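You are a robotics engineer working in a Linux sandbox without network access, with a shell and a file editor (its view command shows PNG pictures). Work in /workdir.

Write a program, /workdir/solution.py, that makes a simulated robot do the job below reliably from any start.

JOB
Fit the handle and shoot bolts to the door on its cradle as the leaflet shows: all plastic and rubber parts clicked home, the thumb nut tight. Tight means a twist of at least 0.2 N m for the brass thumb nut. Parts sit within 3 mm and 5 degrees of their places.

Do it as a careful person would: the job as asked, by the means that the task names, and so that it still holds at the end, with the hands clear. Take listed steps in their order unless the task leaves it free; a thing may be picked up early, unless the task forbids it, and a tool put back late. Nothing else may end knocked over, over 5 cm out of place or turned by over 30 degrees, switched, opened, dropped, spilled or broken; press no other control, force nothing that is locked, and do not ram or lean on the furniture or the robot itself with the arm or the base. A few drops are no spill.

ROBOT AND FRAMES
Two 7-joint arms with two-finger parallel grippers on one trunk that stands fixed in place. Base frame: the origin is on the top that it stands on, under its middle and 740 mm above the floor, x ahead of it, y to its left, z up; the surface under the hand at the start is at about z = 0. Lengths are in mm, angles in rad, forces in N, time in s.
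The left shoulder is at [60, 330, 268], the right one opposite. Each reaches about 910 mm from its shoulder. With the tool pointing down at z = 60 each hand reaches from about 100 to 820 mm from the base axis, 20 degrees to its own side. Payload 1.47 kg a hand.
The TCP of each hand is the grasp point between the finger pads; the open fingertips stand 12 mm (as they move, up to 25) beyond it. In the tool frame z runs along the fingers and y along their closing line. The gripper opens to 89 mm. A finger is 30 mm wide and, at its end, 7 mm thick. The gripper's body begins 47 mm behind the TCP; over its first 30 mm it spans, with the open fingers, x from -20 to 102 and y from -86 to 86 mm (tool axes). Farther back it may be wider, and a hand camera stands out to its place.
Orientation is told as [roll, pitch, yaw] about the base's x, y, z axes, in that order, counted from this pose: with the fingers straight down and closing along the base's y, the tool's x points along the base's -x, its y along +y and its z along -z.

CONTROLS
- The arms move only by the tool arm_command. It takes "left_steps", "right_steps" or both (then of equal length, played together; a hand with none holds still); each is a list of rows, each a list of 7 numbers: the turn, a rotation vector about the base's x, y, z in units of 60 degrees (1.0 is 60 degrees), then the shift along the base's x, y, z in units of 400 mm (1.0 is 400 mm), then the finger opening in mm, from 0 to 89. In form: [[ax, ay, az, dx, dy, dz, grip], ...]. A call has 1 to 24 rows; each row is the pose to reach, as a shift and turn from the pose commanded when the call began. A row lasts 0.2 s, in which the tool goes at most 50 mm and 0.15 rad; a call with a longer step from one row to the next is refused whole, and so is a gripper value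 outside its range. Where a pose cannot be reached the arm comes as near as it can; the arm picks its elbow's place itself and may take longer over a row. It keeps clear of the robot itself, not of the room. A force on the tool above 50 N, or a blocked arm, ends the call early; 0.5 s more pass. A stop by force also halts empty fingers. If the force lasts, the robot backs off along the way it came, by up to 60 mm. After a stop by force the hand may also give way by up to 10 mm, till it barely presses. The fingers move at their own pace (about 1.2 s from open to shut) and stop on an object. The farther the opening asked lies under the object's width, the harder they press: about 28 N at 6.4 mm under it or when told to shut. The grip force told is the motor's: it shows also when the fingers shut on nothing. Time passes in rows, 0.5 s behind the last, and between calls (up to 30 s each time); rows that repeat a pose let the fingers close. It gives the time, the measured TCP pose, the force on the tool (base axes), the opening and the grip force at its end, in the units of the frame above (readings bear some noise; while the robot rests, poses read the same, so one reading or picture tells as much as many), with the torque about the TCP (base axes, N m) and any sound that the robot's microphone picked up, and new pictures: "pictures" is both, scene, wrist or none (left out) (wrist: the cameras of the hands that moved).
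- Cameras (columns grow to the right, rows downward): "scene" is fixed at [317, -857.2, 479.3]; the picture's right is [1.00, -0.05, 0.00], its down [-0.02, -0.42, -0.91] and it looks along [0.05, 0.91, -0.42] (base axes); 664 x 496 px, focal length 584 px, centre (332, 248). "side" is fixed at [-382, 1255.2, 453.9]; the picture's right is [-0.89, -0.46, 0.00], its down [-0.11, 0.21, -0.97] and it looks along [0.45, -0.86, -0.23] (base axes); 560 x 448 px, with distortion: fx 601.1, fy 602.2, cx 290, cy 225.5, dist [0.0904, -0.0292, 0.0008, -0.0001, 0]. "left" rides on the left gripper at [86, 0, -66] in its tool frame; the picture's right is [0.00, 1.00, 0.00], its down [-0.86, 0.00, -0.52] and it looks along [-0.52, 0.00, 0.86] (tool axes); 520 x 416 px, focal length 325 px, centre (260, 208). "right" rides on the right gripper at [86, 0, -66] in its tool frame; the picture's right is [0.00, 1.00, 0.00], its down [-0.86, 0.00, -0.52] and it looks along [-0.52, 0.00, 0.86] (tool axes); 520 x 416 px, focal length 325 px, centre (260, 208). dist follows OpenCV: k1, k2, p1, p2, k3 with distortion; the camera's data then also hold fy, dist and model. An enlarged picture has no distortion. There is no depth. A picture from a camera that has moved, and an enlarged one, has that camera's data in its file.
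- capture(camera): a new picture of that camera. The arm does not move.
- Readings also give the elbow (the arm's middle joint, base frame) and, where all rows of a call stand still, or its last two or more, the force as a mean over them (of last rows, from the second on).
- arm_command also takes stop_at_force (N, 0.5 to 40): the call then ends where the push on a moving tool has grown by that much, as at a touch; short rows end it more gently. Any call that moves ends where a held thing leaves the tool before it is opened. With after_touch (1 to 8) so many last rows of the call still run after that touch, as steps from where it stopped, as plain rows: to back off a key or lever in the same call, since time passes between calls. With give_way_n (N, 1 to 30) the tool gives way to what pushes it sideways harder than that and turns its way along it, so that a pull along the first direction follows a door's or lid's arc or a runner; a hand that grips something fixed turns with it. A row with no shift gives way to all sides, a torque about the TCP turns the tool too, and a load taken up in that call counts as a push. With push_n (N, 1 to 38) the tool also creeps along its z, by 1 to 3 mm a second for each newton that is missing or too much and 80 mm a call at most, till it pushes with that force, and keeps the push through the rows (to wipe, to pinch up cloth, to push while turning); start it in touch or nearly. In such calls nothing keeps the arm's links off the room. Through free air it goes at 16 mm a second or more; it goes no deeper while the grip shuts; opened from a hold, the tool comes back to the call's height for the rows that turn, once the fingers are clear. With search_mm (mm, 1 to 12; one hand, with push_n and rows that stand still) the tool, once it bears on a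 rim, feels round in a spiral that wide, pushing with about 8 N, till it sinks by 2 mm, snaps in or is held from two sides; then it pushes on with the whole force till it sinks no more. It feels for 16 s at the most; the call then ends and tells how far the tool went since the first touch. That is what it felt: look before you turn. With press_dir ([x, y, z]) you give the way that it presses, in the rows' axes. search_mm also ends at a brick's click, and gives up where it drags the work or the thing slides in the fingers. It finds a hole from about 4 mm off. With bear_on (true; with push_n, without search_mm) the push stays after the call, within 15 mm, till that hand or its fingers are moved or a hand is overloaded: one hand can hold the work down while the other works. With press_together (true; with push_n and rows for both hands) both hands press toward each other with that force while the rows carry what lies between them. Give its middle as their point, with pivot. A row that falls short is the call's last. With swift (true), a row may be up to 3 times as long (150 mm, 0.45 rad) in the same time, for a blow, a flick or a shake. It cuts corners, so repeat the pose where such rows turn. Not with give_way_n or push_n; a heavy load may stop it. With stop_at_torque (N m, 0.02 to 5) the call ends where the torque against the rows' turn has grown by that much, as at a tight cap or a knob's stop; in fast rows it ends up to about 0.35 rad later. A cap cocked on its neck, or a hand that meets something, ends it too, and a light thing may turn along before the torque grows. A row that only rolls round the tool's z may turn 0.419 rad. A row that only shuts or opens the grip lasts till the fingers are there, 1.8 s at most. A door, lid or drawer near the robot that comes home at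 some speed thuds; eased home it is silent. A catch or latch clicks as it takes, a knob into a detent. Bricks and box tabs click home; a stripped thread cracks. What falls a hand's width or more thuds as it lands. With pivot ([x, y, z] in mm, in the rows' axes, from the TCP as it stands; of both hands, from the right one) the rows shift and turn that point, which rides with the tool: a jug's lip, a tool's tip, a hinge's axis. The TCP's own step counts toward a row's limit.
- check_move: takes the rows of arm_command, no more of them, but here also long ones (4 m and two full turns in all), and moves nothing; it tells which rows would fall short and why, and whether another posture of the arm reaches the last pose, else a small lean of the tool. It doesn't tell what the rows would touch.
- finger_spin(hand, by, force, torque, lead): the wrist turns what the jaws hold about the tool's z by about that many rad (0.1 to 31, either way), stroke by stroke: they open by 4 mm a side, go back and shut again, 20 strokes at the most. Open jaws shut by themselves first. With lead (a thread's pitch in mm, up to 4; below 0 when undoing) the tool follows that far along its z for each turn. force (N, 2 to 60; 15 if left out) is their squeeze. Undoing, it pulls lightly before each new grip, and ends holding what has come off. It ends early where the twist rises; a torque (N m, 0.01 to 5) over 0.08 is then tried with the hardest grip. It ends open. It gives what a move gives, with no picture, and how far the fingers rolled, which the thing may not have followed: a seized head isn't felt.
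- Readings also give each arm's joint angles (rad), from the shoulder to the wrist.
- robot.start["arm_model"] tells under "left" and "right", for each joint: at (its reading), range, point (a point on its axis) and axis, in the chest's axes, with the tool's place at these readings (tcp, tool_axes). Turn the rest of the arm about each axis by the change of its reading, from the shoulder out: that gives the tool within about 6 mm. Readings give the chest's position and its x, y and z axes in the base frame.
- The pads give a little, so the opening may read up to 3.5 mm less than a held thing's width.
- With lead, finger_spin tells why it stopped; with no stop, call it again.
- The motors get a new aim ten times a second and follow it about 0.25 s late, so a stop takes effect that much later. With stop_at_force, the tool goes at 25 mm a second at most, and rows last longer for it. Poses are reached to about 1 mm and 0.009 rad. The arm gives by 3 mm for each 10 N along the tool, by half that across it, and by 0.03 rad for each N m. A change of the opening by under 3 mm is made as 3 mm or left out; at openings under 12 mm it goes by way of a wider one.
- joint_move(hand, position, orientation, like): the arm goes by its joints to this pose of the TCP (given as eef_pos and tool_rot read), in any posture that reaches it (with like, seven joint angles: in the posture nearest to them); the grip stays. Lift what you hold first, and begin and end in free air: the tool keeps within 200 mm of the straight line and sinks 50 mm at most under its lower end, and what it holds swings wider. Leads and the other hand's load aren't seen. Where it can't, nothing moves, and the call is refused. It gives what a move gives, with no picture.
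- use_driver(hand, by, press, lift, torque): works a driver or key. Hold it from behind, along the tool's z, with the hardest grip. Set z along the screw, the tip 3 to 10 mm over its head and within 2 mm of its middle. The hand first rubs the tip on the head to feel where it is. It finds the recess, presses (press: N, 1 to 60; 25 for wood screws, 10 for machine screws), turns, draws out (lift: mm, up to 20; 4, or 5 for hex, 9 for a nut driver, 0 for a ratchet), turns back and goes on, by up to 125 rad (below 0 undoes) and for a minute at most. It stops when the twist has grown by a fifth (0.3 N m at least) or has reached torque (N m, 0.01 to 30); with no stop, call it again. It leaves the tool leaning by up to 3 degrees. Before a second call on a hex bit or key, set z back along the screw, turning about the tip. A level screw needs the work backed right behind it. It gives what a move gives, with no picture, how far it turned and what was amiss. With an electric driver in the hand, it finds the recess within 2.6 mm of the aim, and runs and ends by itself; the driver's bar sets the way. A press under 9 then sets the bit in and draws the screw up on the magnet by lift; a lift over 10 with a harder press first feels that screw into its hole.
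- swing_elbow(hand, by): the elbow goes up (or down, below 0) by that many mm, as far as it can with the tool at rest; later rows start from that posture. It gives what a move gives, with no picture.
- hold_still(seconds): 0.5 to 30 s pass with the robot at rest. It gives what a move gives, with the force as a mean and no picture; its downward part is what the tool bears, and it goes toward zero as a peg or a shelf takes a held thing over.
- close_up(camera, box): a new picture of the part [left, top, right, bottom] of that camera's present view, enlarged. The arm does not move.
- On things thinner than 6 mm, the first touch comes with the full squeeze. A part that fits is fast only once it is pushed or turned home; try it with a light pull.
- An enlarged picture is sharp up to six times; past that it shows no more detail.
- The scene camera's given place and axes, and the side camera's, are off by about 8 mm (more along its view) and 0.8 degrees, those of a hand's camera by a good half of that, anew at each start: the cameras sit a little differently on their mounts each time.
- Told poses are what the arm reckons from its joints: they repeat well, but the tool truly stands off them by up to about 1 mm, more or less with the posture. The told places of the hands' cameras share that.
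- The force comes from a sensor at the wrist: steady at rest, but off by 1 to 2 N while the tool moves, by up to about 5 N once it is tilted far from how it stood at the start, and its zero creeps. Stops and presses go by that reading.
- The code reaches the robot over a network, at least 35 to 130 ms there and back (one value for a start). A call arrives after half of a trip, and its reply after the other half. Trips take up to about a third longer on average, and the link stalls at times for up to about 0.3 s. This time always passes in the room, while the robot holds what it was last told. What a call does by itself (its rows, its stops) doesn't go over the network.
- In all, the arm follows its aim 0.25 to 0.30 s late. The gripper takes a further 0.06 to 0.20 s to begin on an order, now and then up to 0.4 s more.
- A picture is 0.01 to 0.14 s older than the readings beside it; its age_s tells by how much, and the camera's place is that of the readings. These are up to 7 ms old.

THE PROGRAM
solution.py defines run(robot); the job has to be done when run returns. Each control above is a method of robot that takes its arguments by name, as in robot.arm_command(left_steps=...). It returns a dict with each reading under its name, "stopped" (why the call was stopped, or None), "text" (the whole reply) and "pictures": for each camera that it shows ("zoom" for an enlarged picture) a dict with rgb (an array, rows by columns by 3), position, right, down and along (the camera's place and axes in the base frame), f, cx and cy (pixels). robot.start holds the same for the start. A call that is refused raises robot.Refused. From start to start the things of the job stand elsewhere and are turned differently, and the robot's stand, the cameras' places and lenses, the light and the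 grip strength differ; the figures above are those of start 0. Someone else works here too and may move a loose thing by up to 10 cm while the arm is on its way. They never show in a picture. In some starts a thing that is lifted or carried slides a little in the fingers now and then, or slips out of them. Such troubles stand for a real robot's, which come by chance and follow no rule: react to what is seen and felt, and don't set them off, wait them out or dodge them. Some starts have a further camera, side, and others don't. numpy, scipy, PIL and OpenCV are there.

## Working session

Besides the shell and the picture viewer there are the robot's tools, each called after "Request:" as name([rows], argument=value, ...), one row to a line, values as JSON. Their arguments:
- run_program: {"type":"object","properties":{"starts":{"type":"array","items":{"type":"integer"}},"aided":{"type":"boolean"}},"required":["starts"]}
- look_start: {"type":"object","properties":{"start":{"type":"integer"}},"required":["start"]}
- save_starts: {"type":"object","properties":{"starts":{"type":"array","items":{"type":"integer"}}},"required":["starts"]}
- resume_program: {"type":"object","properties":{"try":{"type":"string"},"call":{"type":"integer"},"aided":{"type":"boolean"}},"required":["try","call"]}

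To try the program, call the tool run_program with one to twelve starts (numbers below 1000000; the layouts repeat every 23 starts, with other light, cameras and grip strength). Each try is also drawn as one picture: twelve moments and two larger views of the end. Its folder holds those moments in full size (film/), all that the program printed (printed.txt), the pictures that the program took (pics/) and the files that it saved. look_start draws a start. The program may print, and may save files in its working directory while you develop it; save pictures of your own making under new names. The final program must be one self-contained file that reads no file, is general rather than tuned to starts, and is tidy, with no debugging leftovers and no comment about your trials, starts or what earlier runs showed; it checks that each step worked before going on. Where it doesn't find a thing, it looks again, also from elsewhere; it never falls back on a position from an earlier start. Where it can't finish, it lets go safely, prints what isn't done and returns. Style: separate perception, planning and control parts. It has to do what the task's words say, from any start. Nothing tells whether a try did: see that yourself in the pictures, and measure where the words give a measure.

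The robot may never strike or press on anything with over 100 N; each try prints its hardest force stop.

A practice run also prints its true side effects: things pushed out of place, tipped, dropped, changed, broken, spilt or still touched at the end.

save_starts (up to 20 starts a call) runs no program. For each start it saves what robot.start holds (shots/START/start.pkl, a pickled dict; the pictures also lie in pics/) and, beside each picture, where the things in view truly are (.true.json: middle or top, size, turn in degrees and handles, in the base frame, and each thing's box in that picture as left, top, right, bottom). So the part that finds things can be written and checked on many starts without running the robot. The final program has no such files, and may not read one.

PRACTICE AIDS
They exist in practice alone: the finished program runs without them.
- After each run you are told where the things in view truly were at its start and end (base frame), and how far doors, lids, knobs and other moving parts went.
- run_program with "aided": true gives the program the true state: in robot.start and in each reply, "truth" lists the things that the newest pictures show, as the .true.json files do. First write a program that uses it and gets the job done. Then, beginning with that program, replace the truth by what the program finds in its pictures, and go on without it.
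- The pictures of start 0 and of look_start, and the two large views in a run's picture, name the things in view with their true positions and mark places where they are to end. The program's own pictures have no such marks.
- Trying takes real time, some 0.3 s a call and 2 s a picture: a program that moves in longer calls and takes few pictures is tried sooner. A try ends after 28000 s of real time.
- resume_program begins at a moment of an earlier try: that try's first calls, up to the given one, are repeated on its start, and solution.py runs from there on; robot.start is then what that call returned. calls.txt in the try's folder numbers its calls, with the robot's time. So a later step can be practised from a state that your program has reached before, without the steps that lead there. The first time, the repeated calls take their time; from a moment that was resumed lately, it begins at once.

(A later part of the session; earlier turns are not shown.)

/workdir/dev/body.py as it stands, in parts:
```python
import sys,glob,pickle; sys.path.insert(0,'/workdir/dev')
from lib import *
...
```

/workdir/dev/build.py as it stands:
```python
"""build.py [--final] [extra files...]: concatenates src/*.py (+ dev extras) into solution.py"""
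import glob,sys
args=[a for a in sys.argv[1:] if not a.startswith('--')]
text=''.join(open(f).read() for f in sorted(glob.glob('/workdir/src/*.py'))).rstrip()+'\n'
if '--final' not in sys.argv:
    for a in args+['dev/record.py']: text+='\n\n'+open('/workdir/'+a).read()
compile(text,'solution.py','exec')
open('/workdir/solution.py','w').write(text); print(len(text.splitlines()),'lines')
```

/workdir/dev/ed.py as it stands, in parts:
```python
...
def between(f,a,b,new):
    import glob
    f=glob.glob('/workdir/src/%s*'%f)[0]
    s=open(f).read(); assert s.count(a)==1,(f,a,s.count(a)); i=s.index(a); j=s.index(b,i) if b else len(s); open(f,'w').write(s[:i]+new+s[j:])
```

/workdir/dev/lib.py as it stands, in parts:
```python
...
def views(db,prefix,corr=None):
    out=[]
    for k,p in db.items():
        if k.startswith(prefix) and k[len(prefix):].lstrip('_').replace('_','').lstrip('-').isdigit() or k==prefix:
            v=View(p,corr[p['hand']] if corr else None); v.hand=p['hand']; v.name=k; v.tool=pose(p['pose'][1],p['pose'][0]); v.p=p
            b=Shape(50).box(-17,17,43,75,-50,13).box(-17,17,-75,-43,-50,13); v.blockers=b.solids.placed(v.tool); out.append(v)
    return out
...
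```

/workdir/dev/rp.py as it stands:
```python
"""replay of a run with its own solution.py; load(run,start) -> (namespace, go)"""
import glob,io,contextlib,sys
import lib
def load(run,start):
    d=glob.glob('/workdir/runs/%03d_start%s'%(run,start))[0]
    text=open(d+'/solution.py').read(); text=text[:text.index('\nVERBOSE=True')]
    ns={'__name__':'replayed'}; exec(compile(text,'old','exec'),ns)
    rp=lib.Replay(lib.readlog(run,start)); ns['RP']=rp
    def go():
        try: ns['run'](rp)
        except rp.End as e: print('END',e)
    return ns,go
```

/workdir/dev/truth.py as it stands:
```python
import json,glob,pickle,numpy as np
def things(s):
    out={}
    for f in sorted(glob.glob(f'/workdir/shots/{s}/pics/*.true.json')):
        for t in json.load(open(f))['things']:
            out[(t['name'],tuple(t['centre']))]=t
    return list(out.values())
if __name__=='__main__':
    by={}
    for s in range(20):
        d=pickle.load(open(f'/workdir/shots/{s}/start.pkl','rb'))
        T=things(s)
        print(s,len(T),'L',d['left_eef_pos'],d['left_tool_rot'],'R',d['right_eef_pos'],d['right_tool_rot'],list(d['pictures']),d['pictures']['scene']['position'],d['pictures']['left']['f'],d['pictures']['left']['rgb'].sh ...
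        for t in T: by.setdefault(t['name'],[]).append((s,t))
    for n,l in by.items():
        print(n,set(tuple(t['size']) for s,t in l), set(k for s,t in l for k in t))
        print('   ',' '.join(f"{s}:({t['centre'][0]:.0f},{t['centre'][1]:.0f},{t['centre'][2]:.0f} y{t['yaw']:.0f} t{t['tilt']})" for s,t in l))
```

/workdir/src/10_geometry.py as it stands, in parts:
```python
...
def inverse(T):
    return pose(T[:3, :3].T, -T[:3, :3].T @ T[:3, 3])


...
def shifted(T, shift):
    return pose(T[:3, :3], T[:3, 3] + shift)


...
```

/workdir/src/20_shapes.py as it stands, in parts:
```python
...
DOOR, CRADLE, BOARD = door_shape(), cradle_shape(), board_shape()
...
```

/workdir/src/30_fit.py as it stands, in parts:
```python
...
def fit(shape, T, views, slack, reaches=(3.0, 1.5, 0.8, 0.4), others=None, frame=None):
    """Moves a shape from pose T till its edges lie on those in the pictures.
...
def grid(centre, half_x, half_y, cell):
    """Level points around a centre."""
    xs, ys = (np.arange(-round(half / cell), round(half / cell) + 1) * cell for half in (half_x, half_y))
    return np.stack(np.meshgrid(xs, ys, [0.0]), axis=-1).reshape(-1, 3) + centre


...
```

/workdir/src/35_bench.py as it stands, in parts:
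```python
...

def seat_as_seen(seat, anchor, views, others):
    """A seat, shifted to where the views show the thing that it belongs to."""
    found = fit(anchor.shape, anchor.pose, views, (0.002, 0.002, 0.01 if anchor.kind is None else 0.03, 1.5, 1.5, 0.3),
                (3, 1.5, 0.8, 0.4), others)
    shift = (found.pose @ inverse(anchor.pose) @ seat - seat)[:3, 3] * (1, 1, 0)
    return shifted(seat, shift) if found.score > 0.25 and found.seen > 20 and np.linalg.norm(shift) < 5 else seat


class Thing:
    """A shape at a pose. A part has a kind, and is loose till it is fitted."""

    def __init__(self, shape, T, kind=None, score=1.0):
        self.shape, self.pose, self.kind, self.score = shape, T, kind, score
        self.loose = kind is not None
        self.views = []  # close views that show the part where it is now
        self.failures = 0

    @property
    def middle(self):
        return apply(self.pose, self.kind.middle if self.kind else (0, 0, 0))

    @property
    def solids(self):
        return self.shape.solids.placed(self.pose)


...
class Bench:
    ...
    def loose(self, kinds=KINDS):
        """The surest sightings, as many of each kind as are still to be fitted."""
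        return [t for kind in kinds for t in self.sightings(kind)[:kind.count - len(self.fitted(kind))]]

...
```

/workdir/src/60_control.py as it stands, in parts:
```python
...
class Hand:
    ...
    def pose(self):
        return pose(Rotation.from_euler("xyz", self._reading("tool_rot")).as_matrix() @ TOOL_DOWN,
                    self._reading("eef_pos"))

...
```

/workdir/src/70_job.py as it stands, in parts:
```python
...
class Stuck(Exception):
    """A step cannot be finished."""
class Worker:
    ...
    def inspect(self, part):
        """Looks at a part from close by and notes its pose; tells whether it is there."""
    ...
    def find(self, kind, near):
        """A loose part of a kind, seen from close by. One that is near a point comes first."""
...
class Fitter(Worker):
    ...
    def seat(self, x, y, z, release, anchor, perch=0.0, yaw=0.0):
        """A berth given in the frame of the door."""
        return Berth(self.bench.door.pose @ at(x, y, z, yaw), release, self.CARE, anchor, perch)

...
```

```bash
cd /workdir && cat src/60_control.py; sed -n '/^def robot_room/,/^def next_bench/p' src/20_shapes.py
```

```text
# ======================================================================================
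# Control
# ======================================================================================

class Trouble(Exception):
    """A step did not go as planned."""


class Rig:
    """The robot, with its newest readings."""

    def __init__(self, robot):
        self.robot, self.readings = robot, robot.start
        self.hands = [Hand(self, side, name) for side, name in enumerate(("left", "right"))]
        self.clicks = 0  # those that were heard, less those that were heard coming undone
        self.loss = {}  # where the hands stood when a held thing fell

    def call(self, control, **arguments):
        try:
            self.readings = getattr(self.robot, control)(**arguments)
        except self.robot.Refused as refusal:
            raise Trouble(f"{control} was refused: {refusal}") from None
        heard = str(self.readings.get("heard"))
        self.clicks += heard.count("snap") + heard.count("click") - heard.count("pop")
        if "left the tool" in str(self.readings["stopped"]):
            self.loss = {hand: hand.pose for hand in self.hands}
        return self.readings

    def play(self, paths, **options):
        """Runs rows that take each hand through its poses; tells why they were stopped."""
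        steps = {hand.name + "_steps": hand.rows(path) for hand, path in paths.items()}
        reply = self.call("arm_command", **steps, **options)
        return reply["stopped"] or next((why for what, why in reply.items() if "out of reach" in what), None)

    def move(self, targets, stride=45.0, rest=0, **options):
        """Takes hands straight to their targets, by so many mm a row, and rests for some rows."""
        steps = {hand: difference(target, hand.pose) for hand, target in targets.items()}
        count = int(np.ceil(max(max(np.linalg.norm(s[:3]) / 0.14, np.linalg.norm(s[3:]) / stride, 1)
                                for s in steps.values())))
        calls = int(np.ceil(count / (24 - rest)))
        count = int(np.ceil(count / calls))
        shares = np.minimum(np.arange(1, count + rest + 1) / count, 1) / calls
        for _ in range(calls):
            paths = {hand: [moved(hand.pose, step * share) for share in shares] for hand, step in steps.items()}
            stopped = self.play(paths, **options)
            if stopped:
                return stopped
        return None


class Hand:
    """One arm with its gripper and its camera."""

    def __init__(self, rig, side, name):
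        self.rig, self.side, self.name = rig, side, name
        start = rig.readings
        chest = pose(np.array(start["chest axes"]).T, start["chest position"])
        self.kinematics = Kinematics(start["arm_model"][name], chest)
        self.opening = min(self.gap, 89.0)
        self.lens = View(start["pictures"][name], name)
        self.mount = inverse(self.pose) @ self.lens.told
        self.correction = np.eye(4)
        self.parked = False

    def _reading(self, key):
        return self.rig.readings[f"{self.name}_{key}"]

    @property
    def pose(self):
        return pose(Rotation.from_euler("xyz", self._reading("tool_rot")).as_matrix() @ TOOL_DOWN,
                    self._reading("eef_pos"))

    @property
    def joints(self):
        return np.array(self._reading("joint angles"))

    @property
    def gap(self):
        return self._reading("finger_gap")

    @property
    def force(self):
        return np.array(self._reading("force"))

    @property
    def twist(self):
        return float(self.pose[:3, 2] @ self._reading("wrist_torque"))

    def holds(self, width):
        return max(width - 6, 1.5) < self.gap < width + 2.5

    def rows(self, path):
        scale = np.repeat([PI / 3, 400.0], 3)
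        return [[*map(float, difference(T, self.pose) / scale), float(self.opening)] for T in path]

    def move(self, target, **options):
        return self.rig.move({self: target}, **options)

    def reach(self, target, **options):
        """A straight move that has to arrive, or else is taken back."""
        start = self.pose
        if distance(start, target) > 1.5:
            stopped = self.move(target, **options)
            if distance(self.pose, target) > 3:
                self.move(start, stride=30)
                raise Trouble(f"the {self.name} hand did not get there: {stopped}")

    def rise(self, height):
        """Goes straight up, and on where only a change of its load has stopped it."""
        top = shifted(self.pose, height * Z)
        if "left the tool" in (self.move(top, stride=30) or ""):
            self.move(top, stride=30)

    def jaws(self, opening):
        if abs(opening - self.opening) > 2:
            self.opening = opening
            self.rig.play({self: [self.pose]})

    def bear_down(self, rows, **options):
        """Pushes straight down for some rows."""
        return self.rig.play({self: [self.pose] * rows}, press_dir=[0, 0, -1], **options)

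    def change_push(self, newtons):
        """Presses down so much harder, or less, making up for how the arm yields: upward and outward."""
        outward = unit((self.pose[:3, 3] - self.kinematics.shoulder) * (1, 1, 0))
        self.move(shifted(self.pose, -newtons * (0.25 * outward + 0.5 * Z)), stride=7 if newtons < 0 else 2)

    def _swing(self, target, joints):
        orientation = Rotation.from_matrix(target[:3, :3] @ TOOL_DOWN).as_euler("xyz")
        stopped = self.rig.call("joint_move", hand=self.name, position=target[:3, 3].tolist(),
                                orientation=orientation.tolist(), like=joints.tolist())["stopped"]
        if stopped:
            raise Trouble(f"the {self.name} arm was stopped: {stopped}")

    def lead(self, tools):
        """Takes the tool through a line of poses that lie close together."""
        path = [self.pose]
        for T in tools:
            step = difference(T, path[-1])
            count = int(max(np.linalg.norm(step[:3]) / 0.12, np.linalg.norm(step[3:]) / 40)) + 1
            path += [moved(path[-1], step * (k + 1) / count) for k in range(count)]
        for k in range(1, len(path), 18):
            rows = path[k:k + 18]
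            stopped = self.rig.play({self: rows})
            if distance(self.pose, rows[-1]) > 5:
                reached = int(np.argmin([distance(self.pose, T) for T in path]))
                for T in path[max(reached - 4, 0):max(reached, 1)][::-1]:
                    self.move(T)
                raise Trouble(f"the {self.name} arm was stopped: {stopped}")

    def follow(self, outward, joints, inward):
        """Takes a planned way. Where the arm won't go by its joints, the tool is led along the same path."""
        self.parked = False
        for T in outward:
            self.reach(T)
        tools = [*self.kinematics.chain(joints)[0][:-1], inward[0]]
        span = np.abs(joints[-1] - joints[0])
        ends = np.linspace(0, len(joints) - 1, int(max(span[0] / 1.1, span[4] / 1.6)) + 2).round().astype(int)
        for first, last in zip(ends, ends[1:]):
            try:
                self._swing(tools[last], joints[last])
            except Trouble:
                if distance(self.pose, tools[first]) > 20:
                    raise
                self.lead(tools[first + 1:last + 1])
        for T in inward:
            self.reach(T)

    def _close_up(self, corner, size):
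        box = [*map(float, corner), *map(float, np.minimum(corner + size, self.lens.size))]
        return self.rig.robot.close_up(camera=self.name, box=box)["pictures"]["zoom"]

    def _view(self, picture):
        return View(picture, self.name, self.correction, finger_solids(self.gap).placed(self.pose))

    def look(self, point, width):
        """An enlarged view that shows so many mm around a point."""
        self.lens.pose = self.pose @ self.mount @ self.correction
        size = self.lens.size * np.clip(width / self.lens.pixel_size(point) / self.lens.size[1], 1 / 6, 1)
        corner = np.clip(self.lens.project(point) - size / 2, 0, self.lens.size - size)
        return self._view(self._close_up(corner, size))

    def overview(self):
        """The camera's whole view, put together from four enlarged tiles of matched brightness."""
        size = self.lens.size / 2
        pictures = [self._close_up(size * corner, size) for corner in ((0, 0), (1, 0), (0, 1), (1, 1))]
        a, b, c, d = (picture["rgb"].astype(np.float32) + 1 for picture in pictures)
        b *= np.median(a[:, -1] / b[:, 0], axis=0)
        c *= np.median(a[-1] / c[0], axis=0)
        d *= np.median(b[-1] / d[0], axis=0)
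        return self._view(dict(pictures[0], rgb=np.vstack([np.hstack([a, b]), np.hstack([c, d])])))


def robot_room():
    """The arms' columns, the trunk and the wall behind the bench."""
    s = Shape().cylinder(48, 0, 110).box(-120, 0, -28, 28, 0, 120).box(752, 940, -1250, 1250, 0, 900)
    s.box(-150, 14, -22, 22, 0, 250).box(-200, -22, -22, 22, 0, 620)
    for y in (-330, 330):
        s.cylinder(66, 0, 16, 60, y).cylinder(50, 16, 300, 60, y).box(-60, 60, y - 30, y + 30, 0, 70)
    return s.solids


def handle_shape():
    s = Shape(2.0).box(-11.9, 79.8, -8.9, 8.9, 0, 9.5).cylinder(8, 9.5, 37, edges="sides")
    s.spacing = 1.3
    s.cylinder(17.1, 37, 39.7, edges="top").cylinder(6, 39.7, 52, edges="foot sides")
    s.box(-4, 4, -4, 4, 52, 68, "top sides").cylinder(3, 68, 85, edges="sides")
    return s.cone(3, 85, 2, 86, edges="top")


def bush_shape():
    s = Shape(1.0).cylinder(13, 0.3, 7.7).circle(6.25, 7.7)
    return s.cylinder(9, -5, 0.3, edges="foot sides").circle(6.25, -5)


def crank_shape():
    plate = [(-27, -7), (-10, -13), (10, -13), (27, -7), (27, 7), (10, 13), (-10, 13), (-27, 7)]
    s = Shape(1.2).prism(plate, 0, 4).box(-9, 9, -9, 9, 4, 16)
    s.outline(rectangle(-4.25, 4.25, -4.25, 4.25), 16).outline(rectangle(-4.25, 4.25, -4.25, 4.25), 0)
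    for x in (-20, 20):
        s.cylinder(3, 4, 15.5, x, 0, "sides", 12).cone(3, 15.5, 2, 16.5, x, 0, "top sides", 12)
    return s


def bolt_shape():
    s = Shape(3.0).prism([(-7, -6), (188, -6), (196, -3), (196, 3), (188, 6), (-7, 6)], 0, 3.8)
    s.spacing = 0.6
    return s.circle(3.35, 3.8).circle(3.35, 0)


def clip_shape():
    return Shape(0.7).cylinder(7, 0, 9.8).cone(7, 9.8, 4.5, 11.6, edges="").circle(3, 0)


def guide_shape():
    s = Shape(1.0).box(-18.8, 18.8, -6.8, 6.8, 4.5, 12.8, "top sides")
    s.line((-7, -6.8, 4.5), (7, -6.8, 4.5)).line((-7, 6.8, 4.5), (7, 6.8, 4.5))
    for k in (-1, 1):
        s.box(6.9 * k, 19 * k, -7, 7, 0, 4.5, "foot sides")
        s.cylinder(2.5, -6, 0, 13 * k, 0, "sides", 12).cone(1.5, -7, 2.5, -6, 13 * k, 0, "foot sides", 12)
    return s


def washer_shape():
    return Shape(0.8).cylinder(11, 0.3, 2.7).circle(3.4, 2.7).circle(3.4, 0.3)


def nut_shape():
    return Shape(1.0).cylinder(12.4, 3.3, 12.6).circle(3.25, 12.6).cylinder(7, 0, 3.3, edges="").circle(3.25, 0)


def buffer_shape():
    s = Shape(0.8).cylinder(7.95, 0, 15).cone(7.95, 15, 5.95, 17, edges="top sides")
    return s.cylinder(3.5, -5.7, 0, edges="sides").cone(2.55, -7, 3.5, -5.7, edges="foot sides")


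Pinch = namedtuple("Pinch", "middle axis width half_length half_height up cost", defaults=[Z, 0.0])
Pinch.__doc__ = "Two opposite faces that the fingers can close on."
Colour = namedtuple("Colour", "contrast low high")
Colour.__doc__ = "How a part stands out from its ground, and its range, in redness, yellowness and lightness."

RED = Colour((1.3, 0, 0), (0.42, -0.3, -2), (2, 0.7, 2))
BLUE = Colour((-1, -1, 0), (-2, -2, -2), (-0.08, -0.22, 2))
BRASS = Colour((-1.8, 1.8, 0), (-0.15, 0.36, -2), (0.42, 2, 2))
BLACK = Colour((-0.5, -0.5, -1), (-0.2, -0.25, -3), (0.22, 0.22, -0.1))
PALE = Colour((-1.3, -1.3, 0.9), (-0.15, -0.2, -0.45), (0.17, 0.2, 3))
DARK = Colour((0, 0, 0), (-0.3, -0.35, -3), (0.1, 0.1, 1))


class Kind:
    """A sort of part. folds tells how often it repeats about its z (0 if it is round).

    rests lists how it can lie, the usual way first: the direction that then points down,
    in degrees from its -z and round its z.
    """

    def __init__(self, name, count, shape, colour, folds, rests, pinches, reversible=False):
        self.name, self.count, self.shape, self.colour = name, count, shape, colour
        self.folds, self.pinches = folds, pinches
        corners = shape.solids.corners
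        self.middle = (corners.min(axis=0) + corners.max(axis=0)) / 2
        self.radius = float(np.linalg.norm(corners - self.middle, axis=1).max())
        self.tolerance = 2.3 + 0.02 * self.radius  # how well the pictures tell the place of its far ends
        self.rests = [self.lying(*np.radians(rest)) for rest in rests]
        self.twins = [at(yaw=2 * PI * k / (folds or 24)) for k in range(folds or 24)]
        self.faces = [np.eye(4)] + reversible * [pose(turn(PI * X), 2 * self.middle[2] * Z)]

    def lying(self, tilt, azimuth):
        """The pose of the part on a level ground, with its middle over the origin."""
        down = (np.sin(tilt) * np.cos(azimuth), np.sin(tilt) * np.sin(azimuth), -np.cos(tilt))
        return self.grounded(align(down, -Z))

    def grounded(self, R):
        """The same for a part that is turned by R."""
        return pose(R, -np.r_[(R @ self.middle)[:2], (self.shape.solids.corners @ R[2]).min()])

    def spun(self, T, step):
        """A pose, turned about the vertical through the origin in every way that looks different."""
        folds = self.folds if abs(T[2, 2]) > 0.999 else 1
        return [at(yaw=a) @ T for a in np.arange(0, 2 * PI / folds - 1e-6, step)] if folds else [T]

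    def twin(self, T, like):
        """Of the poses that come to the same as T, the one turned most like another."""
        twins = [T @ face @ twin for face in self.faces for twin in self.twins]
        T = max(twins, key=lambda twin: (twin[:3, :3] * like[:3, :3]).sum())
        return T if self.folds else pose(align(like[:3, 2], T[:3, 2]) @ like[:3, :3], T[:3, 3])

    def misfit(self, T, seat):
        """How far any point of the part is from its place."""
        corners = self.shape.solids.corners
        return float(np.linalg.norm(apply(self.twin(T, seat), corners) - apply(seat, corners), axis=1).max())


HANDLE = Kind("handle", 1, handle_shape(), PALE, 1, [(0, 0), (78, 90), (78, -90), (82, 180), (135, 0)],
              [Pinch((0, 0, 60), X, 8, 4, 8), Pinch((0, 0, 60), Y, 8, 4, 8, cost=1.5)])
BUSH = Kind("bush", 1, bush_shape(), PALE, 0, [(0, 0), (90, 90), (53, 90), (180, 90)],
            [Pinch((0, 0, 4), X, 26, 0, 3.7), Pinch((0, 0, 1.35), Z, 12.7, 6, 6, X)])
CRANK = Kind("crank", 1, crank_shape(), BRASS, 2, [(0, 0), (108, 90), (110, 0), (180, 0)],
             [Pinch((0, 0, 10), Y, 18, 9, 6), Pinch((0, 0, 2), Y, 26, 10, 2), Pinch((0, 0, 2), X, 54, 7, 2),
              Pinch((0, 0, 9.7), X, 46, 0, 5.7)])
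BOLT = Kind("shoot bolt", 2, bolt_shape(), DARK, 1, [(0, 0)],
            [Pinch((62, 0, 1.9), turn(a * X) @ Y, 12, 5, 1.9, turn(a * X) @ Z) for a in (0, 0.14, -0.14)], True)
CLIP = Kind("clip", 2, clip_shape(), RED, 0, [(0, 0), (90, 90), (180, 90)],
            [Pinch((0, 0, 5), X, 14, 0, 4.8), Pinch((0, 0, 5.8), Z, 11.6, 4, 4, X)])
GUIDE = Kind("bolt guide", 4, guide_shape(), BLUE, 2, [(90, 90), (180, 0), (0, 0), (90, 0), (50, 90)],
             [Pinch((0, 0, 8.6), Y, 13.8, 12, 4.2), Pinch((0, 0, 6.4), X, 38, 6.8, 6.4),
              Pinch((13, 0, 2.9), Z, 19.8, 3, 2, Y)])
WASHER = Kind("washer", 1, washer_shape(), PALE, 0, [(0, 0)], [Pinch((0, 0, 1.5), X, 22, 2.5, 1.2)], True)
NUT = Kind("thumb nut", 1, nut_shape(), BRASS, 0, [(0, 0), (90, 90), (180, 90)],
           [Pinch((0, 0, 8), X, 24.8, 0, 4.6), Pinch((0, 0, 6.3), Z, 12.6, 5, 5, X)])
BUFFER = Kind("buffer", 2, buffer_shape(), BLACK, 0, [(90, 90), (180, 90), (0, 0), (50, 90), (135, 90)],
              [Pinch((0, 0, 7.5), X, 16, 0, 7.5), Pinch((0, 0, -3), X, 7, 0, 2.8), Pinch((0, 0, 5), Z, 24, 3, 3, X)])
SMALL_KINDS = [CRANK, GUIDE, CLIP, NUT, BUSH, WASHER, BUFFER]
LONG_KINDS = [HANDLE, BOLT]
KINDS = SMALL_KINDS + LONG_KINDS
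DOOR, CRADLE, BOARD = door_shape(), cradle_shape(), board_shape()
RACK, LEAFLET, OTHER_KIT = rack_shape(), leaflet_shape(), other_kit_shape()
TRUNK_PLATE = Shape().box(0, 76, -28, 28, 85, 120).solids  # the fingers can reach under it


def fingertip(gap):
    """How far the fingertips stand beyond the TCP at this opening."""
    return np.sqrt(55.0 ** 2 - (gap / 2 - 9) ** 2) - 29.3


def finger_boxes(gap, sweep=0.0):
    """The fingers, then their links, as boxes in the tool frame; sweep adds what opening them covers."""
    tip, boxes = fingertip(gap), []
    for half_width, y0, y1, z0, z1 in ((13, 0, 7, -1.1, 0), (15, 0, 7, -3, -1.1), (16, 0, 7, -39, -3),
                                       (8, 7, 13.5, -40, -9), (15, 2, 19, -66, -39), (7, 19, 35, -70, -47),
                                       (7, 35, 51, -84, -60)):
        for k in (-1, 1):
            sides = sorted((k * (gap / 2 + y0), k * (gap / 2 + y1 + sweep / 2)))
            boxes.append((-half_width, half_width, *sides, tip + z0, tip + z1))
    return boxes


HAND_BOXES = [(-21, 31, -50, 50, -80, -47), (-37, 37, -50, 50, -160, -80), (-52, -37, -17, 17, -122, -80),
              (73, 95, -13, 13, -92, -65), (95, 110, -13, 13, -98, -76), (37, 73, -5, 5, -122, -92),
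              (-45, 45, -50, 50, -260, -160)]


def box_probes(boxes, spacing):
    """Points along the edges of boxes in the tool frame, and on the faces that go first."""
    probes = []
    for limits in boxes:
        axes = [np.linspace(low, high, int(np.ceil((high - low) / spacing)) + 1)
                for low, high in zip(limits[::2], limits[1::2])]
        points = np.stack(np.meshgrid(*axes), axis=-1).reshape(-1, 3)
        outermost = (points == limits[::2]) | (points == limits[1::2])
        probes.append(points[(outermost.sum(axis=1) > 1) | (points[:, 2] == limits[5])])
    return np.vstack(probes)


def finger_solids(gap):
    s = Shape()
    for limits in finger_boxes(gap):
        s.box(*limits, edges="")
    return s.solids
```

```bash
cd /workdir && for d in runs/02[789]_* runs/030_*; do echo -n "$d "; grep -h "mount \|< calibrate" $d/out.txt | sed 's/  mount \[.*\] \[\(.*\)\] \[\(.*\) 0.0 y\(.*\) t0.0\] spread/[\1] door \2 \3 sp/' | grep -v calibrate | tr -s ' ' | tr '\n' '|'; s=${d##*start}; python - <<E
import sys; sys.path.insert(0,'dev')
from truth import things
d=[t for t in things($s) if 'panel' in t['name']][0]; print(' true',round(d['centre'][0]-4.2,1),round(d['centre'][1],1),round(d['yaw']+90,1))
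E
done
```

```text
runs/027_start1 [2.04 0.13 0.08] door 442.1 -165.9 1.6 sp 0.16|[7.01 4.78 4.7 ] door 441.5 -164.0 1.7 sp 0.26| true 440.8 -166.0 1.0
runs/027_start4 [-2.28 -1.33 8.74] door 442.2 -356.3 1.5 sp 0.14|[ 4.73 -1.17 -2.13] door 441.9 -357.8 1.7 sp 0.21| true 441.8 -357.0 2.0
runs/028_start10 [0.14 1.35 2.58] door 451.6 -332.4 0.8 sp 0.46|[2.44 1.13 7.56] door 450.8 -332.5 0.8 sp 0.30| true 450.8 -334.0 1.0
runs/028_start2 [ 0.08 -2.74 -4.38] door 439.5 34.3 -0.8 sp 0.71|[-1.79 -0.16 0.22] door 439.3 33.6 -1.3 sp 0.34| true 439.8 34.0 -1.0
runs/028_start6 [-0.9 3.03 -6.36] door 445.0 22.5 1.5 sp 0.57|[0.54 0.34 4.4 ] door 445.4 24.5 1.5 sp 0.34| true 444.8 23.0 1.0
runs/028_start7 [-5.17 0.93 -0.52] door 440.9 143.3 0.6 sp 0.50|[-2.39 -2.37 11.42] door 438.9 143.2 1.0 sp 0.59| true 439.8 142.0 1.0
runs/029_start12 [-2.17 -3.87 3.73] door 449.9 125.6 0.5 sp 0.77|[3.68 1.65 8.84] door 449.5 124.7 -0.1 sp 0.35| true 449.8 125.0 0.0
runs/029_start13 [ 3.41 -5.94 0.66] door 442.3 -173.7 2.9 sp 0.39|[ 3.37 2.12 12.88] door 442.5 -174.3 2.7 sp 0.21| true 442.8 -173.0 3.0
runs/029_start15 [-0.71 1.74 8.76] door 446.1 115.2 -0.7 sp 0.38|[-0.18 -4.45 -1.4 ] door 446.3 115.3 -0.8 sp 0.36| true 444.8 114.0 -1.0
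runs/029_start6 [-0.61 3.28 -6.02] door 445.1 22.5 1.5 sp 0.48|[1.11 0.54 3.94] door 445.2 24.5 1.4 sp 0.31| true 444.8 23.0 1.0
runs/030_start16 [1.78 5.08 5.18] door 450.3 -365.5 0.2 sp 0.45|[0.6 3.63 9.76] door 451.0 -365.3 -0.3 sp 0.20| true 450.8 -366.0 0.0
runs/030_start17 [-3.6 -0.45 8.25] door 455.7 128.0 -0.6 sp 0.35|[-2.26 -3.46 6.26] door 455.7 130.1 -0.5 sp inf|[-2.46 -4.88 10.69] door 455.1 128.4 -0.6 sp 0.15| true 454.8 128.0 0.0
runs/030_start3 [ 2.45 0.52 -2.76] door 440.5 77.0 -1.2 sp 0.47|[-0.74 -0.33 3.74] door 441.2 77.9 -1.3 sp 0.32| true 440.8 77.0 -2.0
runs/030_start5 [-2.24 4.79 -5.2 ] door 449.0 -347.7 -1.3 sp 0.33|[ 0.8 0.89 12.99] door 448.9 -349.6 -2.0 sp 0.22| true 449.8 -348.0 -2.0
runs/030_start6 [-1.44 3.01 -6.32] door 444.8 22.8 1.6 sp 0.94|[0.82 0.29 4.01] door 445.1 24.6 1.4 sp 0.37| true 444.8 23.0 1.0
runs/030_start8 [ 2.22 0.31 -7.19] door 448.8 -406.7 2.9 sp 0.27|[ 0.34 -1.4 10.17] door 448.3 -406.1 2.9 sp 0.22| true 448.8 -408.0 3.0
```

```bash
cd /workdir/dev && cat > /tmp/e33.py <<'E'
from ed import *
between('35','def seat_as_seen','class Thing:','''def seat_as_seen(seat, anchor, views, others):
    """A seat, shifted to where the views show the thing that it belongs to."""
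    def shift(found):
        return (found.pose @ inverse(anchor.pose) @ seat - seat)[:3, 3] * (1, 1, 0)

    slack = (0.002, 0.002, 0.01 if anchor.kind is None else 0.03, 1.5, 1.5, 0.3)
    fits = [fit(anchor.shape, shifted(anchor.pose, aside), views, slack, (2, 1, 0.4), others)
            for aside in grid((0, 0, 0), 2.4, 2.4, 2.4)]
    found = max(fits, key=lambda f: f.score * f.seen / (f.seen + 25) / (1 + (np.linalg.norm(shift(f)) / 9) ** 2))
    trusted = found.score > 0.3 and found.seen > 20 and np.linalg.norm(shift(found)) < 6
    return shifted(seat, shift(found)) if trusted else seat


''')
between('70','    def find(self, kind, near):','    # ---------------------------------------------------------------- handling','''    def find(self, kind, near):
        """A loose part of a kind, seen from close by. One that is near a point comes first.

        Looks at doubtful sightings take turns with views of other places.
        """
        searches = self.searches(kind)
        for look in range(100):
            part = min(self.bench.loose([kind]), default=None,
                       key=lambda p: (np.linalg.norm(p.middle - near) > 30, p.failures // 2, not p.views))
            if part is None or (part.score < 0.35 and look % 2):
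                if next(searches, "none left") == "none left" and part is None:
                    break
            elif part.views or self.inspect(part):
                return part
        raise Stuck(f"no {kind.name} was found")

''')
E
cat ed.py; PYTHONPATH=. python /tmp/e33.py && cd .. && python dev/build.py dev/trace.py && cat > /tmp/sas.py <<'E'
import sys; sys.path.insert(0,'/workdir/dev')
import rp,numpy as np,time,re
np.set_printoptions(precision=1,suppress=True,linewidth=200)
ns,go=rp.load(int(sys.argv[1]),sys.argv[2])
old=ns['seat_as_seen']
src=open('/workdir/src/35_bench.py').read(); src=src[src.index('def seat_as_seen'):src.index('class Thing')].replace('def seat_as_seen','def new').replace('    trusted =','    LAST[:]=found\n    trusted =')
ns['LAST']=[]; exec(src,ns)
def sas(seat,anchor,views,others):
    r=old(seat,anchor,views,others); t=time.time(); n=ns['new'](seat,anchor,views,others)
    if np.linalg.norm((r-n)[:3,3])>.7: print(ns['RP'].n,anchor.kind.name if anchor.kind else 'thing',views[0].camera[0],len(views),seat[:3,3],'old',(r-seat)[:2,3],'new',(n-seat)[:2,3],'%.2f'%ns['LAST'][1],ns['LAST'][2],'%.1fs'%(time.time()-t))
    return r
ns['seat_as_seen']=sas
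go()
E
(for s in 6 5 8; do python /tmp/sas.py 30 $s > /tmp/a$s.txt 2>&1; done & for s in 3 16 17; do python /tmp/sas.py 30 $s > /tmp/a$s.txt 2>&1; done; wait); for s in 6 3 5 8 16 17; do echo == $s; grep ' new ' /tmp/a$s.txt; done
```

```text
def sub(f,a,b):
    import glob
    f=glob.glob('/workdir/src/%s*'%f)[0] if f[0].isdigit() else '/workdir/'+f
    s=open(f).read(); assert s.count(a)==1,(f,a[:80],s.count(a)); open(f,'w').write(s.replace(a,b))
def between(f,a,b,new):
    import glob
    f=glob.glob('/workdir/src/%s*'%f)[0]
    s=open(f).read(); assert s.count(a)==1,(f,a,s.count(a)); i=s.index(a); j=s.index(b,i) if b else len(s); open(f,'w').write(s[:i]+new+s[j:])
2649 lines
Still running in the background as job /tmp/bash_jobs.1000/b344593d8736 (pid 8833).
```

```bash
cat /tmp/bash_jobs.1000/b344593d8736/stdout | tail -n +9
```

```text
2649 lines
== 6
162 handle r 1 [260.1  26.9  60.5] old [-0.  -0.1] new [-0.  -2.3] 0.78 137 0.2s
176 handle r 1 [260.1  26.9  58. ] old [0.6 0.2] new [ 0.6 -1.6] 0.80 110 0.2s
406 crank r 1 [279.2  27.   76.5] old [0. 0.] new [ 1.  -3.2] 0.37 225 0.3s
422 crank r 1 [279.2  27.   74. ] old [0. 0.] new [ 1.8 -3.1] 0.71 196 0.4s
433 crank r 1 [279.2  27.   76.5] old [0. 0.] new [ 1.3 -3.7] 0.60 269 0.9s
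449 crank r 1 [279.2  27.   74. ] old [0. 0.] new [-0.2 -2.9] 0.35 191 0.4s
556 thing r 1 [ 278.5 -113.8   70.2] old [1.7 0.7] new [2.7 0.5] 0.60 352 1.2s
701 crank r 1 [259.2  26.8  85. ] old [0.9 0.5] new [ 0.9 -2.6] 0.70 232 0.4s
736 crank r 1 [259.2  26.8  91.5] old [ 0.9 -0.6] new [ 0.9 -2.4] 0.66 177 0.8s
747 crank r 1 [259.2  26.8  85. ] old [ 0.1 -0.7] new [ 0.  -2.3] 0.73 160 1.3s
762 crank r 1 [259.2  26.   85. ] old [ 0.8 -1.3] new [ 0.9 -2.8] 0.61 183 1.1s
777 thing r 1 [ 270.1 -286.8   18. ] old [2.  1.4] new [2.3 2.1] 0.63 141 0.1s
799 thing r 1 [ 319.5 -123.8   66.5] old [ 0.8 -0.4] new [ 0.9 -2.5] 0.63 75 0.2s
810 thing r 1 [ 319.5 -123.8   64. ] old [ 1.6 -0.3] new [ 1.6 -2.4] 0.73 62 0.3s
864 thing r 1 [319.6 176.2  64. ] old [-0.4 -0.5] new [ 2.  -2.4] 0.83 56 0.1s
== 3
158 handle r 1 [259.6  76.8  60.5] old [ 0.  -0.8] new [-0.  -1.9] 0.61 140 0.2s
174 handle r 1 [259.6  76.8  60.5] old [-0.2 -0.4] new [-0.2 -1.8] 0.61 139 0.2s
182 handle r 1 [259.6  76.8  58. ] old [ 0.6 -0.5] new [ 0.6 -2.2] 0.70 116 0.2s
205 handle l 1 [259.6  76.8  66.5] old [ 0.1 -0.9] new [-2.3 -1. ] 0.70 30 0.6s
566 thing r 1 [280.2 -64.   70.2] old [-1.2 -1.9] new [-1.1 -2.7] 0.73 109 0.2s
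690 thing r 1 [320.4 226.1  64. ] old [ 0.7 -0.9] new [ 1.8 -1. ] 0.74 46 0.3s
== 5
== 8
== 16
411 thing r 1 [ 239.6 -234.7   70.2] old [1.  0.8] new [-1.2  0.8] 0.79 75 0.2s
607 thing l 1 [ 320.6 -224.3   64. ] old [-0.7  0.8] new [1.5 0.8] 0.85 57 0.1s
== 17
465 thing l 1 [240.8 265.1  70.2] old [-0.6  0.1] new [-2.7  0. ] 0.78 72 0.3s
497 thing l 1 [280.2  55.   72.7] old [-0.4  0.2] new [-0.9  2.8] 0.47 230 2.0s
503 thing l 1 [280.2  55.   70.2] old [-1.   0.2] new [-0.6  2.4] 0.42 259 1.3s
```

```bash
cd /workdir/dev && cat > sasdump.py <<'E'
import sys; sys.path.insert(0,'/workdir/dev')
import rp,numpy as np,time,re,pickle
ns,go=rp.load(int(sys.argv[1]),sys.argv[2]); globals().update({k:v for k,v in ns.items() if k!='__name__'})
old=ns['seat_as_seen']; out=[]
def sas(seat,anchor,views,others):
    r=old(seat,anchor,views,others)
    slack=(0.002, 0.002, 0.01 if anchor.kind is None else 0.03, 1.5, 1.5, 0.3)
    fits=[fit(anchor.shape,anchor.pose,views,slack,(3,1.5,.8,.4),others)]+[fit(anchor.shape,shifted(anchor.pose,s),views,slack,(2,1,.4),others) for s in grid((0,0,0),2.4,2.4,2.4)]
    name=anchor.kind.name if anchor.kind else {id(DOOR):'door',id(CRADLE):'cradle',id(BOARD):'board'}[id(anchor.shape)]
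    out.append((RP.n,name,views[0].camera,len(views),seat[:3,3],views[0].pose,np.array([(*(f.pose@inverse(anchor.pose)@seat-seat)[:2,3],f.score,f.seen) for f in fits])))
    return r
ns['seat_as_seen']=sas
go()
pickle.dump(out,open('/tmp/sas_%s_%s.pkl'%tuple(sys.argv[1:3]),'wb'))
E
(for s in "30 6" "30 5" "30 8" "29 12" "28 2" "28 7"; do python sasdump.py $s > /dev/null 2>&1; done & for s in "30 3" "30 16" "30 17" "29 13" "29 15" "28 10"; do python sasdump.py $s > /dev/null 2>&1; done; wait); ls /tmp/sas_*
```

```text
Still running in the background as job /tmp/bash_jobs.1000/bf0087651342 (pid 8984).
```

```bash
cd /workdir/dev && cat > /tmp/ev.py <<'E'
import pickle,glob,numpy as np,collections
np.set_printoptions(precision=1,suppress=True,linewidth=200)
D=[]
for f in sorted(glob.glob('/tmp/sas_*.pkl')):
    o=pickle.load(open(f,'rb')); G=collections.defaultdict(list)
    for e in o:
        F=e[6]; b=F[np.argmax(F[:,2]*F[:,3]/(F[:,3]+25))]
        if e[1] in('door','crank','handle'): G[e[2],e[1]].append((e,b))
    for (cam,name),L in G.items():
        # proxy: median over the hand's best fits, for this anchor
        if len(L)<3: continue
        m=np.median([b[:2] for e,b in L],axis=0); hist=[]
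        for e,b in L: D.append((f[9:-4],e,m))
print(len(D))
def pick(F,L,prior=np.zeros(2),floor=.3):
    w=F[:,2]*F[:,3]/(F[:,3]+25)/(1+(np.linalg.norm(F[:,:2]-prior,axis=1)/L)**2); b=F[np.argmax(w)]
    return (b[:2],True) if b[2]>floor and b[3]>20 and np.linalg.norm(b[:2])<6 else (prior,False)
def rep(tag,res):
    for name in('door','crank','handle'):
        er=np.array([np.linalg.norm(r-m) for r,(f,e,m) in zip(res,D) if e[1]==name])
        if len(er): print('%-14s %-6s n%d rms %.2f >1.5: %d >2: %d >2.5: %d'%(tag,name,len(er),np.sqrt((er**2).mean()),(er>1.5).sum(),(er>2).sum(),(er>2.5).sum()),end=' | ')
    print()
rep('old',[e[6][0,:2] if e[6][0,2]>.25 and e[6][0,3]>20 else np.zeros(2) for f,e,m in D])
rep('zero',[np.zeros(2) for _ in D])
for L in(3,4.5,6,9,20): rep('L%g'%L,[pick(e[6][1:],L)[0] for f,e,m in D])
for L in(2,3,4.5,6):
    H=collections.defaultdict(list); res=[]
    for f,e,m in D:
        h=H[f,e[2],e[1]]
        r,ok=pick(e[6][1:],L if len(h)>=2 else 6 if h else 9,np.median(h,axis=0) if h else np.zeros(2))
        res.append(r)
        if ok: h.append(pick(e[6][1:],9)[0])
    rep('learn%g'%L,res)
E
python /tmp/ev.py
```

```text
316
old            door   n168 rms 0.96 >1.5: 16 >2: 4 >2.5: 0 | old            crank  n125 rms 0.96 >1.5: 10 >2: 5 >2.5: 5 | old            handle n23 rms 0.94 >1.5: 3 >2: 0 >2.5: 0 | 
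zero           door   n168 rms 1.19 >1.5: 31 >2: 17 >2.5: 0 | zero           crank  n125 rms 1.37 >1.5: 27 >2: 19 >2.5: 14 | zero           handle n23 rms 1.12 >1.5: 7 >2: 0 >2.5: 0 | 
L3             door   n168 rms 0.95 >1.5: 19 >2: 3 >2.5: 0 | L3             crank  n125 rms 0.81 >1.5: 4 >2: 1 >2.5: 1 | L3             handle n23 rms 0.92 >1.5: 4 >2: 0 >2.5: 0 | 
L4.5           door   n168 rms 0.96 >1.5: 22 >2: 3 >2.5: 0 | L4.5           crank  n125 rms 0.77 >1.5: 3 >2: 0 >2.5: 0 | L4.5           handle n23 rms 0.81 >1.5: 1 >2: 0 >2.5: 0 | 
L6             door   n168 rms 0.97 >1.5: 23 >2: 3 >2.5: 0 | L6             crank  n125 rms 0.78 >1.5: 3 >2: 0 >2.5: 0 | L6             handle n23 rms 0.77 >1.5: 1 >2: 0 >2.5: 0 | 
L9             door   n168 rms 1.00 >1.5: 24 >2: 5 >2.5: 0 | L9             crank  n125 rms 0.79 >1.5: 5 >2: 0 >2.5: 0 | L9             handle n23 rms 0.77 >1.5: 1 >2: 0 >2.5: 0 | 
L20            door   n168 rms 1.03 >1.5: 25 >2: 6 >2.5: 2 | L20            crank  n125 rms 0.79 >1.5: 5 >2: 0 >2.5: 0 | L20            handle n23 rms 0.85 >1.5: 2 >2: 0 >2.5: 0 | 
learn2         door   n168 rms 0.89 >1.5: 15 >2: 2 >2.5: 0 | learn2         crank  n125 rms 0.77 >1.5: 3 >2: 0 >2.5: 0 | learn2         handle n23 rms 0.65 >1.5: 0 >2: 0 >2.5: 0 | 
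learn3         door   n168 rms 0.92 >1.5: 18 >2: 2 >2.5: 0 | learn3         crank  n125 rms 0.77 >1.5: 3 >2: 0 >2.5: 0 | learn3         handle n23 rms 0.65 >1.5: 0 >2: 0 >2.5: 0 | 
learn4.5       door   n168 rms 0.96 >1.5: 21 >2: 3 >2.5: 0 | learn4.5       crank  n125 rms 0.78 >1.5: 4 >2: 0 >2.5: 0 | learn4.5       handle n23 rms 0.76 >1.5: 1 >2: 0 >2.5: 0 | 
learn6         door   n168 rms 0.99 >1.5: 23 >2: 5 >2.5: 0 | learn6         crank  n125 rms 0.78 >1.5: 4 >2: 0 >2.5: 0 | learn6         handle n23 rms 0.76 >1.5: 1 >2: 0 >2.5: 0 | 
```

```bash
cd /workdir && sed -i 's|(np.linalg.norm(shift(f)) / 9) \*\* 2|(np.linalg.norm(shift(f)) / 5) ** 2|' src/35_bench.py && python dev/build.py dev/trace.py && python -c "import solution"
cat > dev/sum.sh <<'E'
#!/bin/bash
# sum.sh RUN starts: troubles only
r=$1; shift
for s in "$@"; do echo "== $s snaps $(grep -c "'snap'" /workdir/runs/$(printf %03d $r)_start$s/out.txt) searches $(grep -c search_mm /workdir/runs/$(printf %03d $r)_start$s/out.txt)"; python /workdir/dev/v.py $r $s 0 9999 0 | grep -v "< journey\|heard': 'snap'}\|done:\|< calibrate\|mount\|< try_twist\|finge\b\|search_mm\|joint_move REFUSED\|< placement\|== recover\|All steps\|left the tool *$" | cut -c1-150 | uniq -f1 -c | sed 's/^ *1 //'; done
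E
chmod +x dev/sum.sh
```

```text
2649 lines
```

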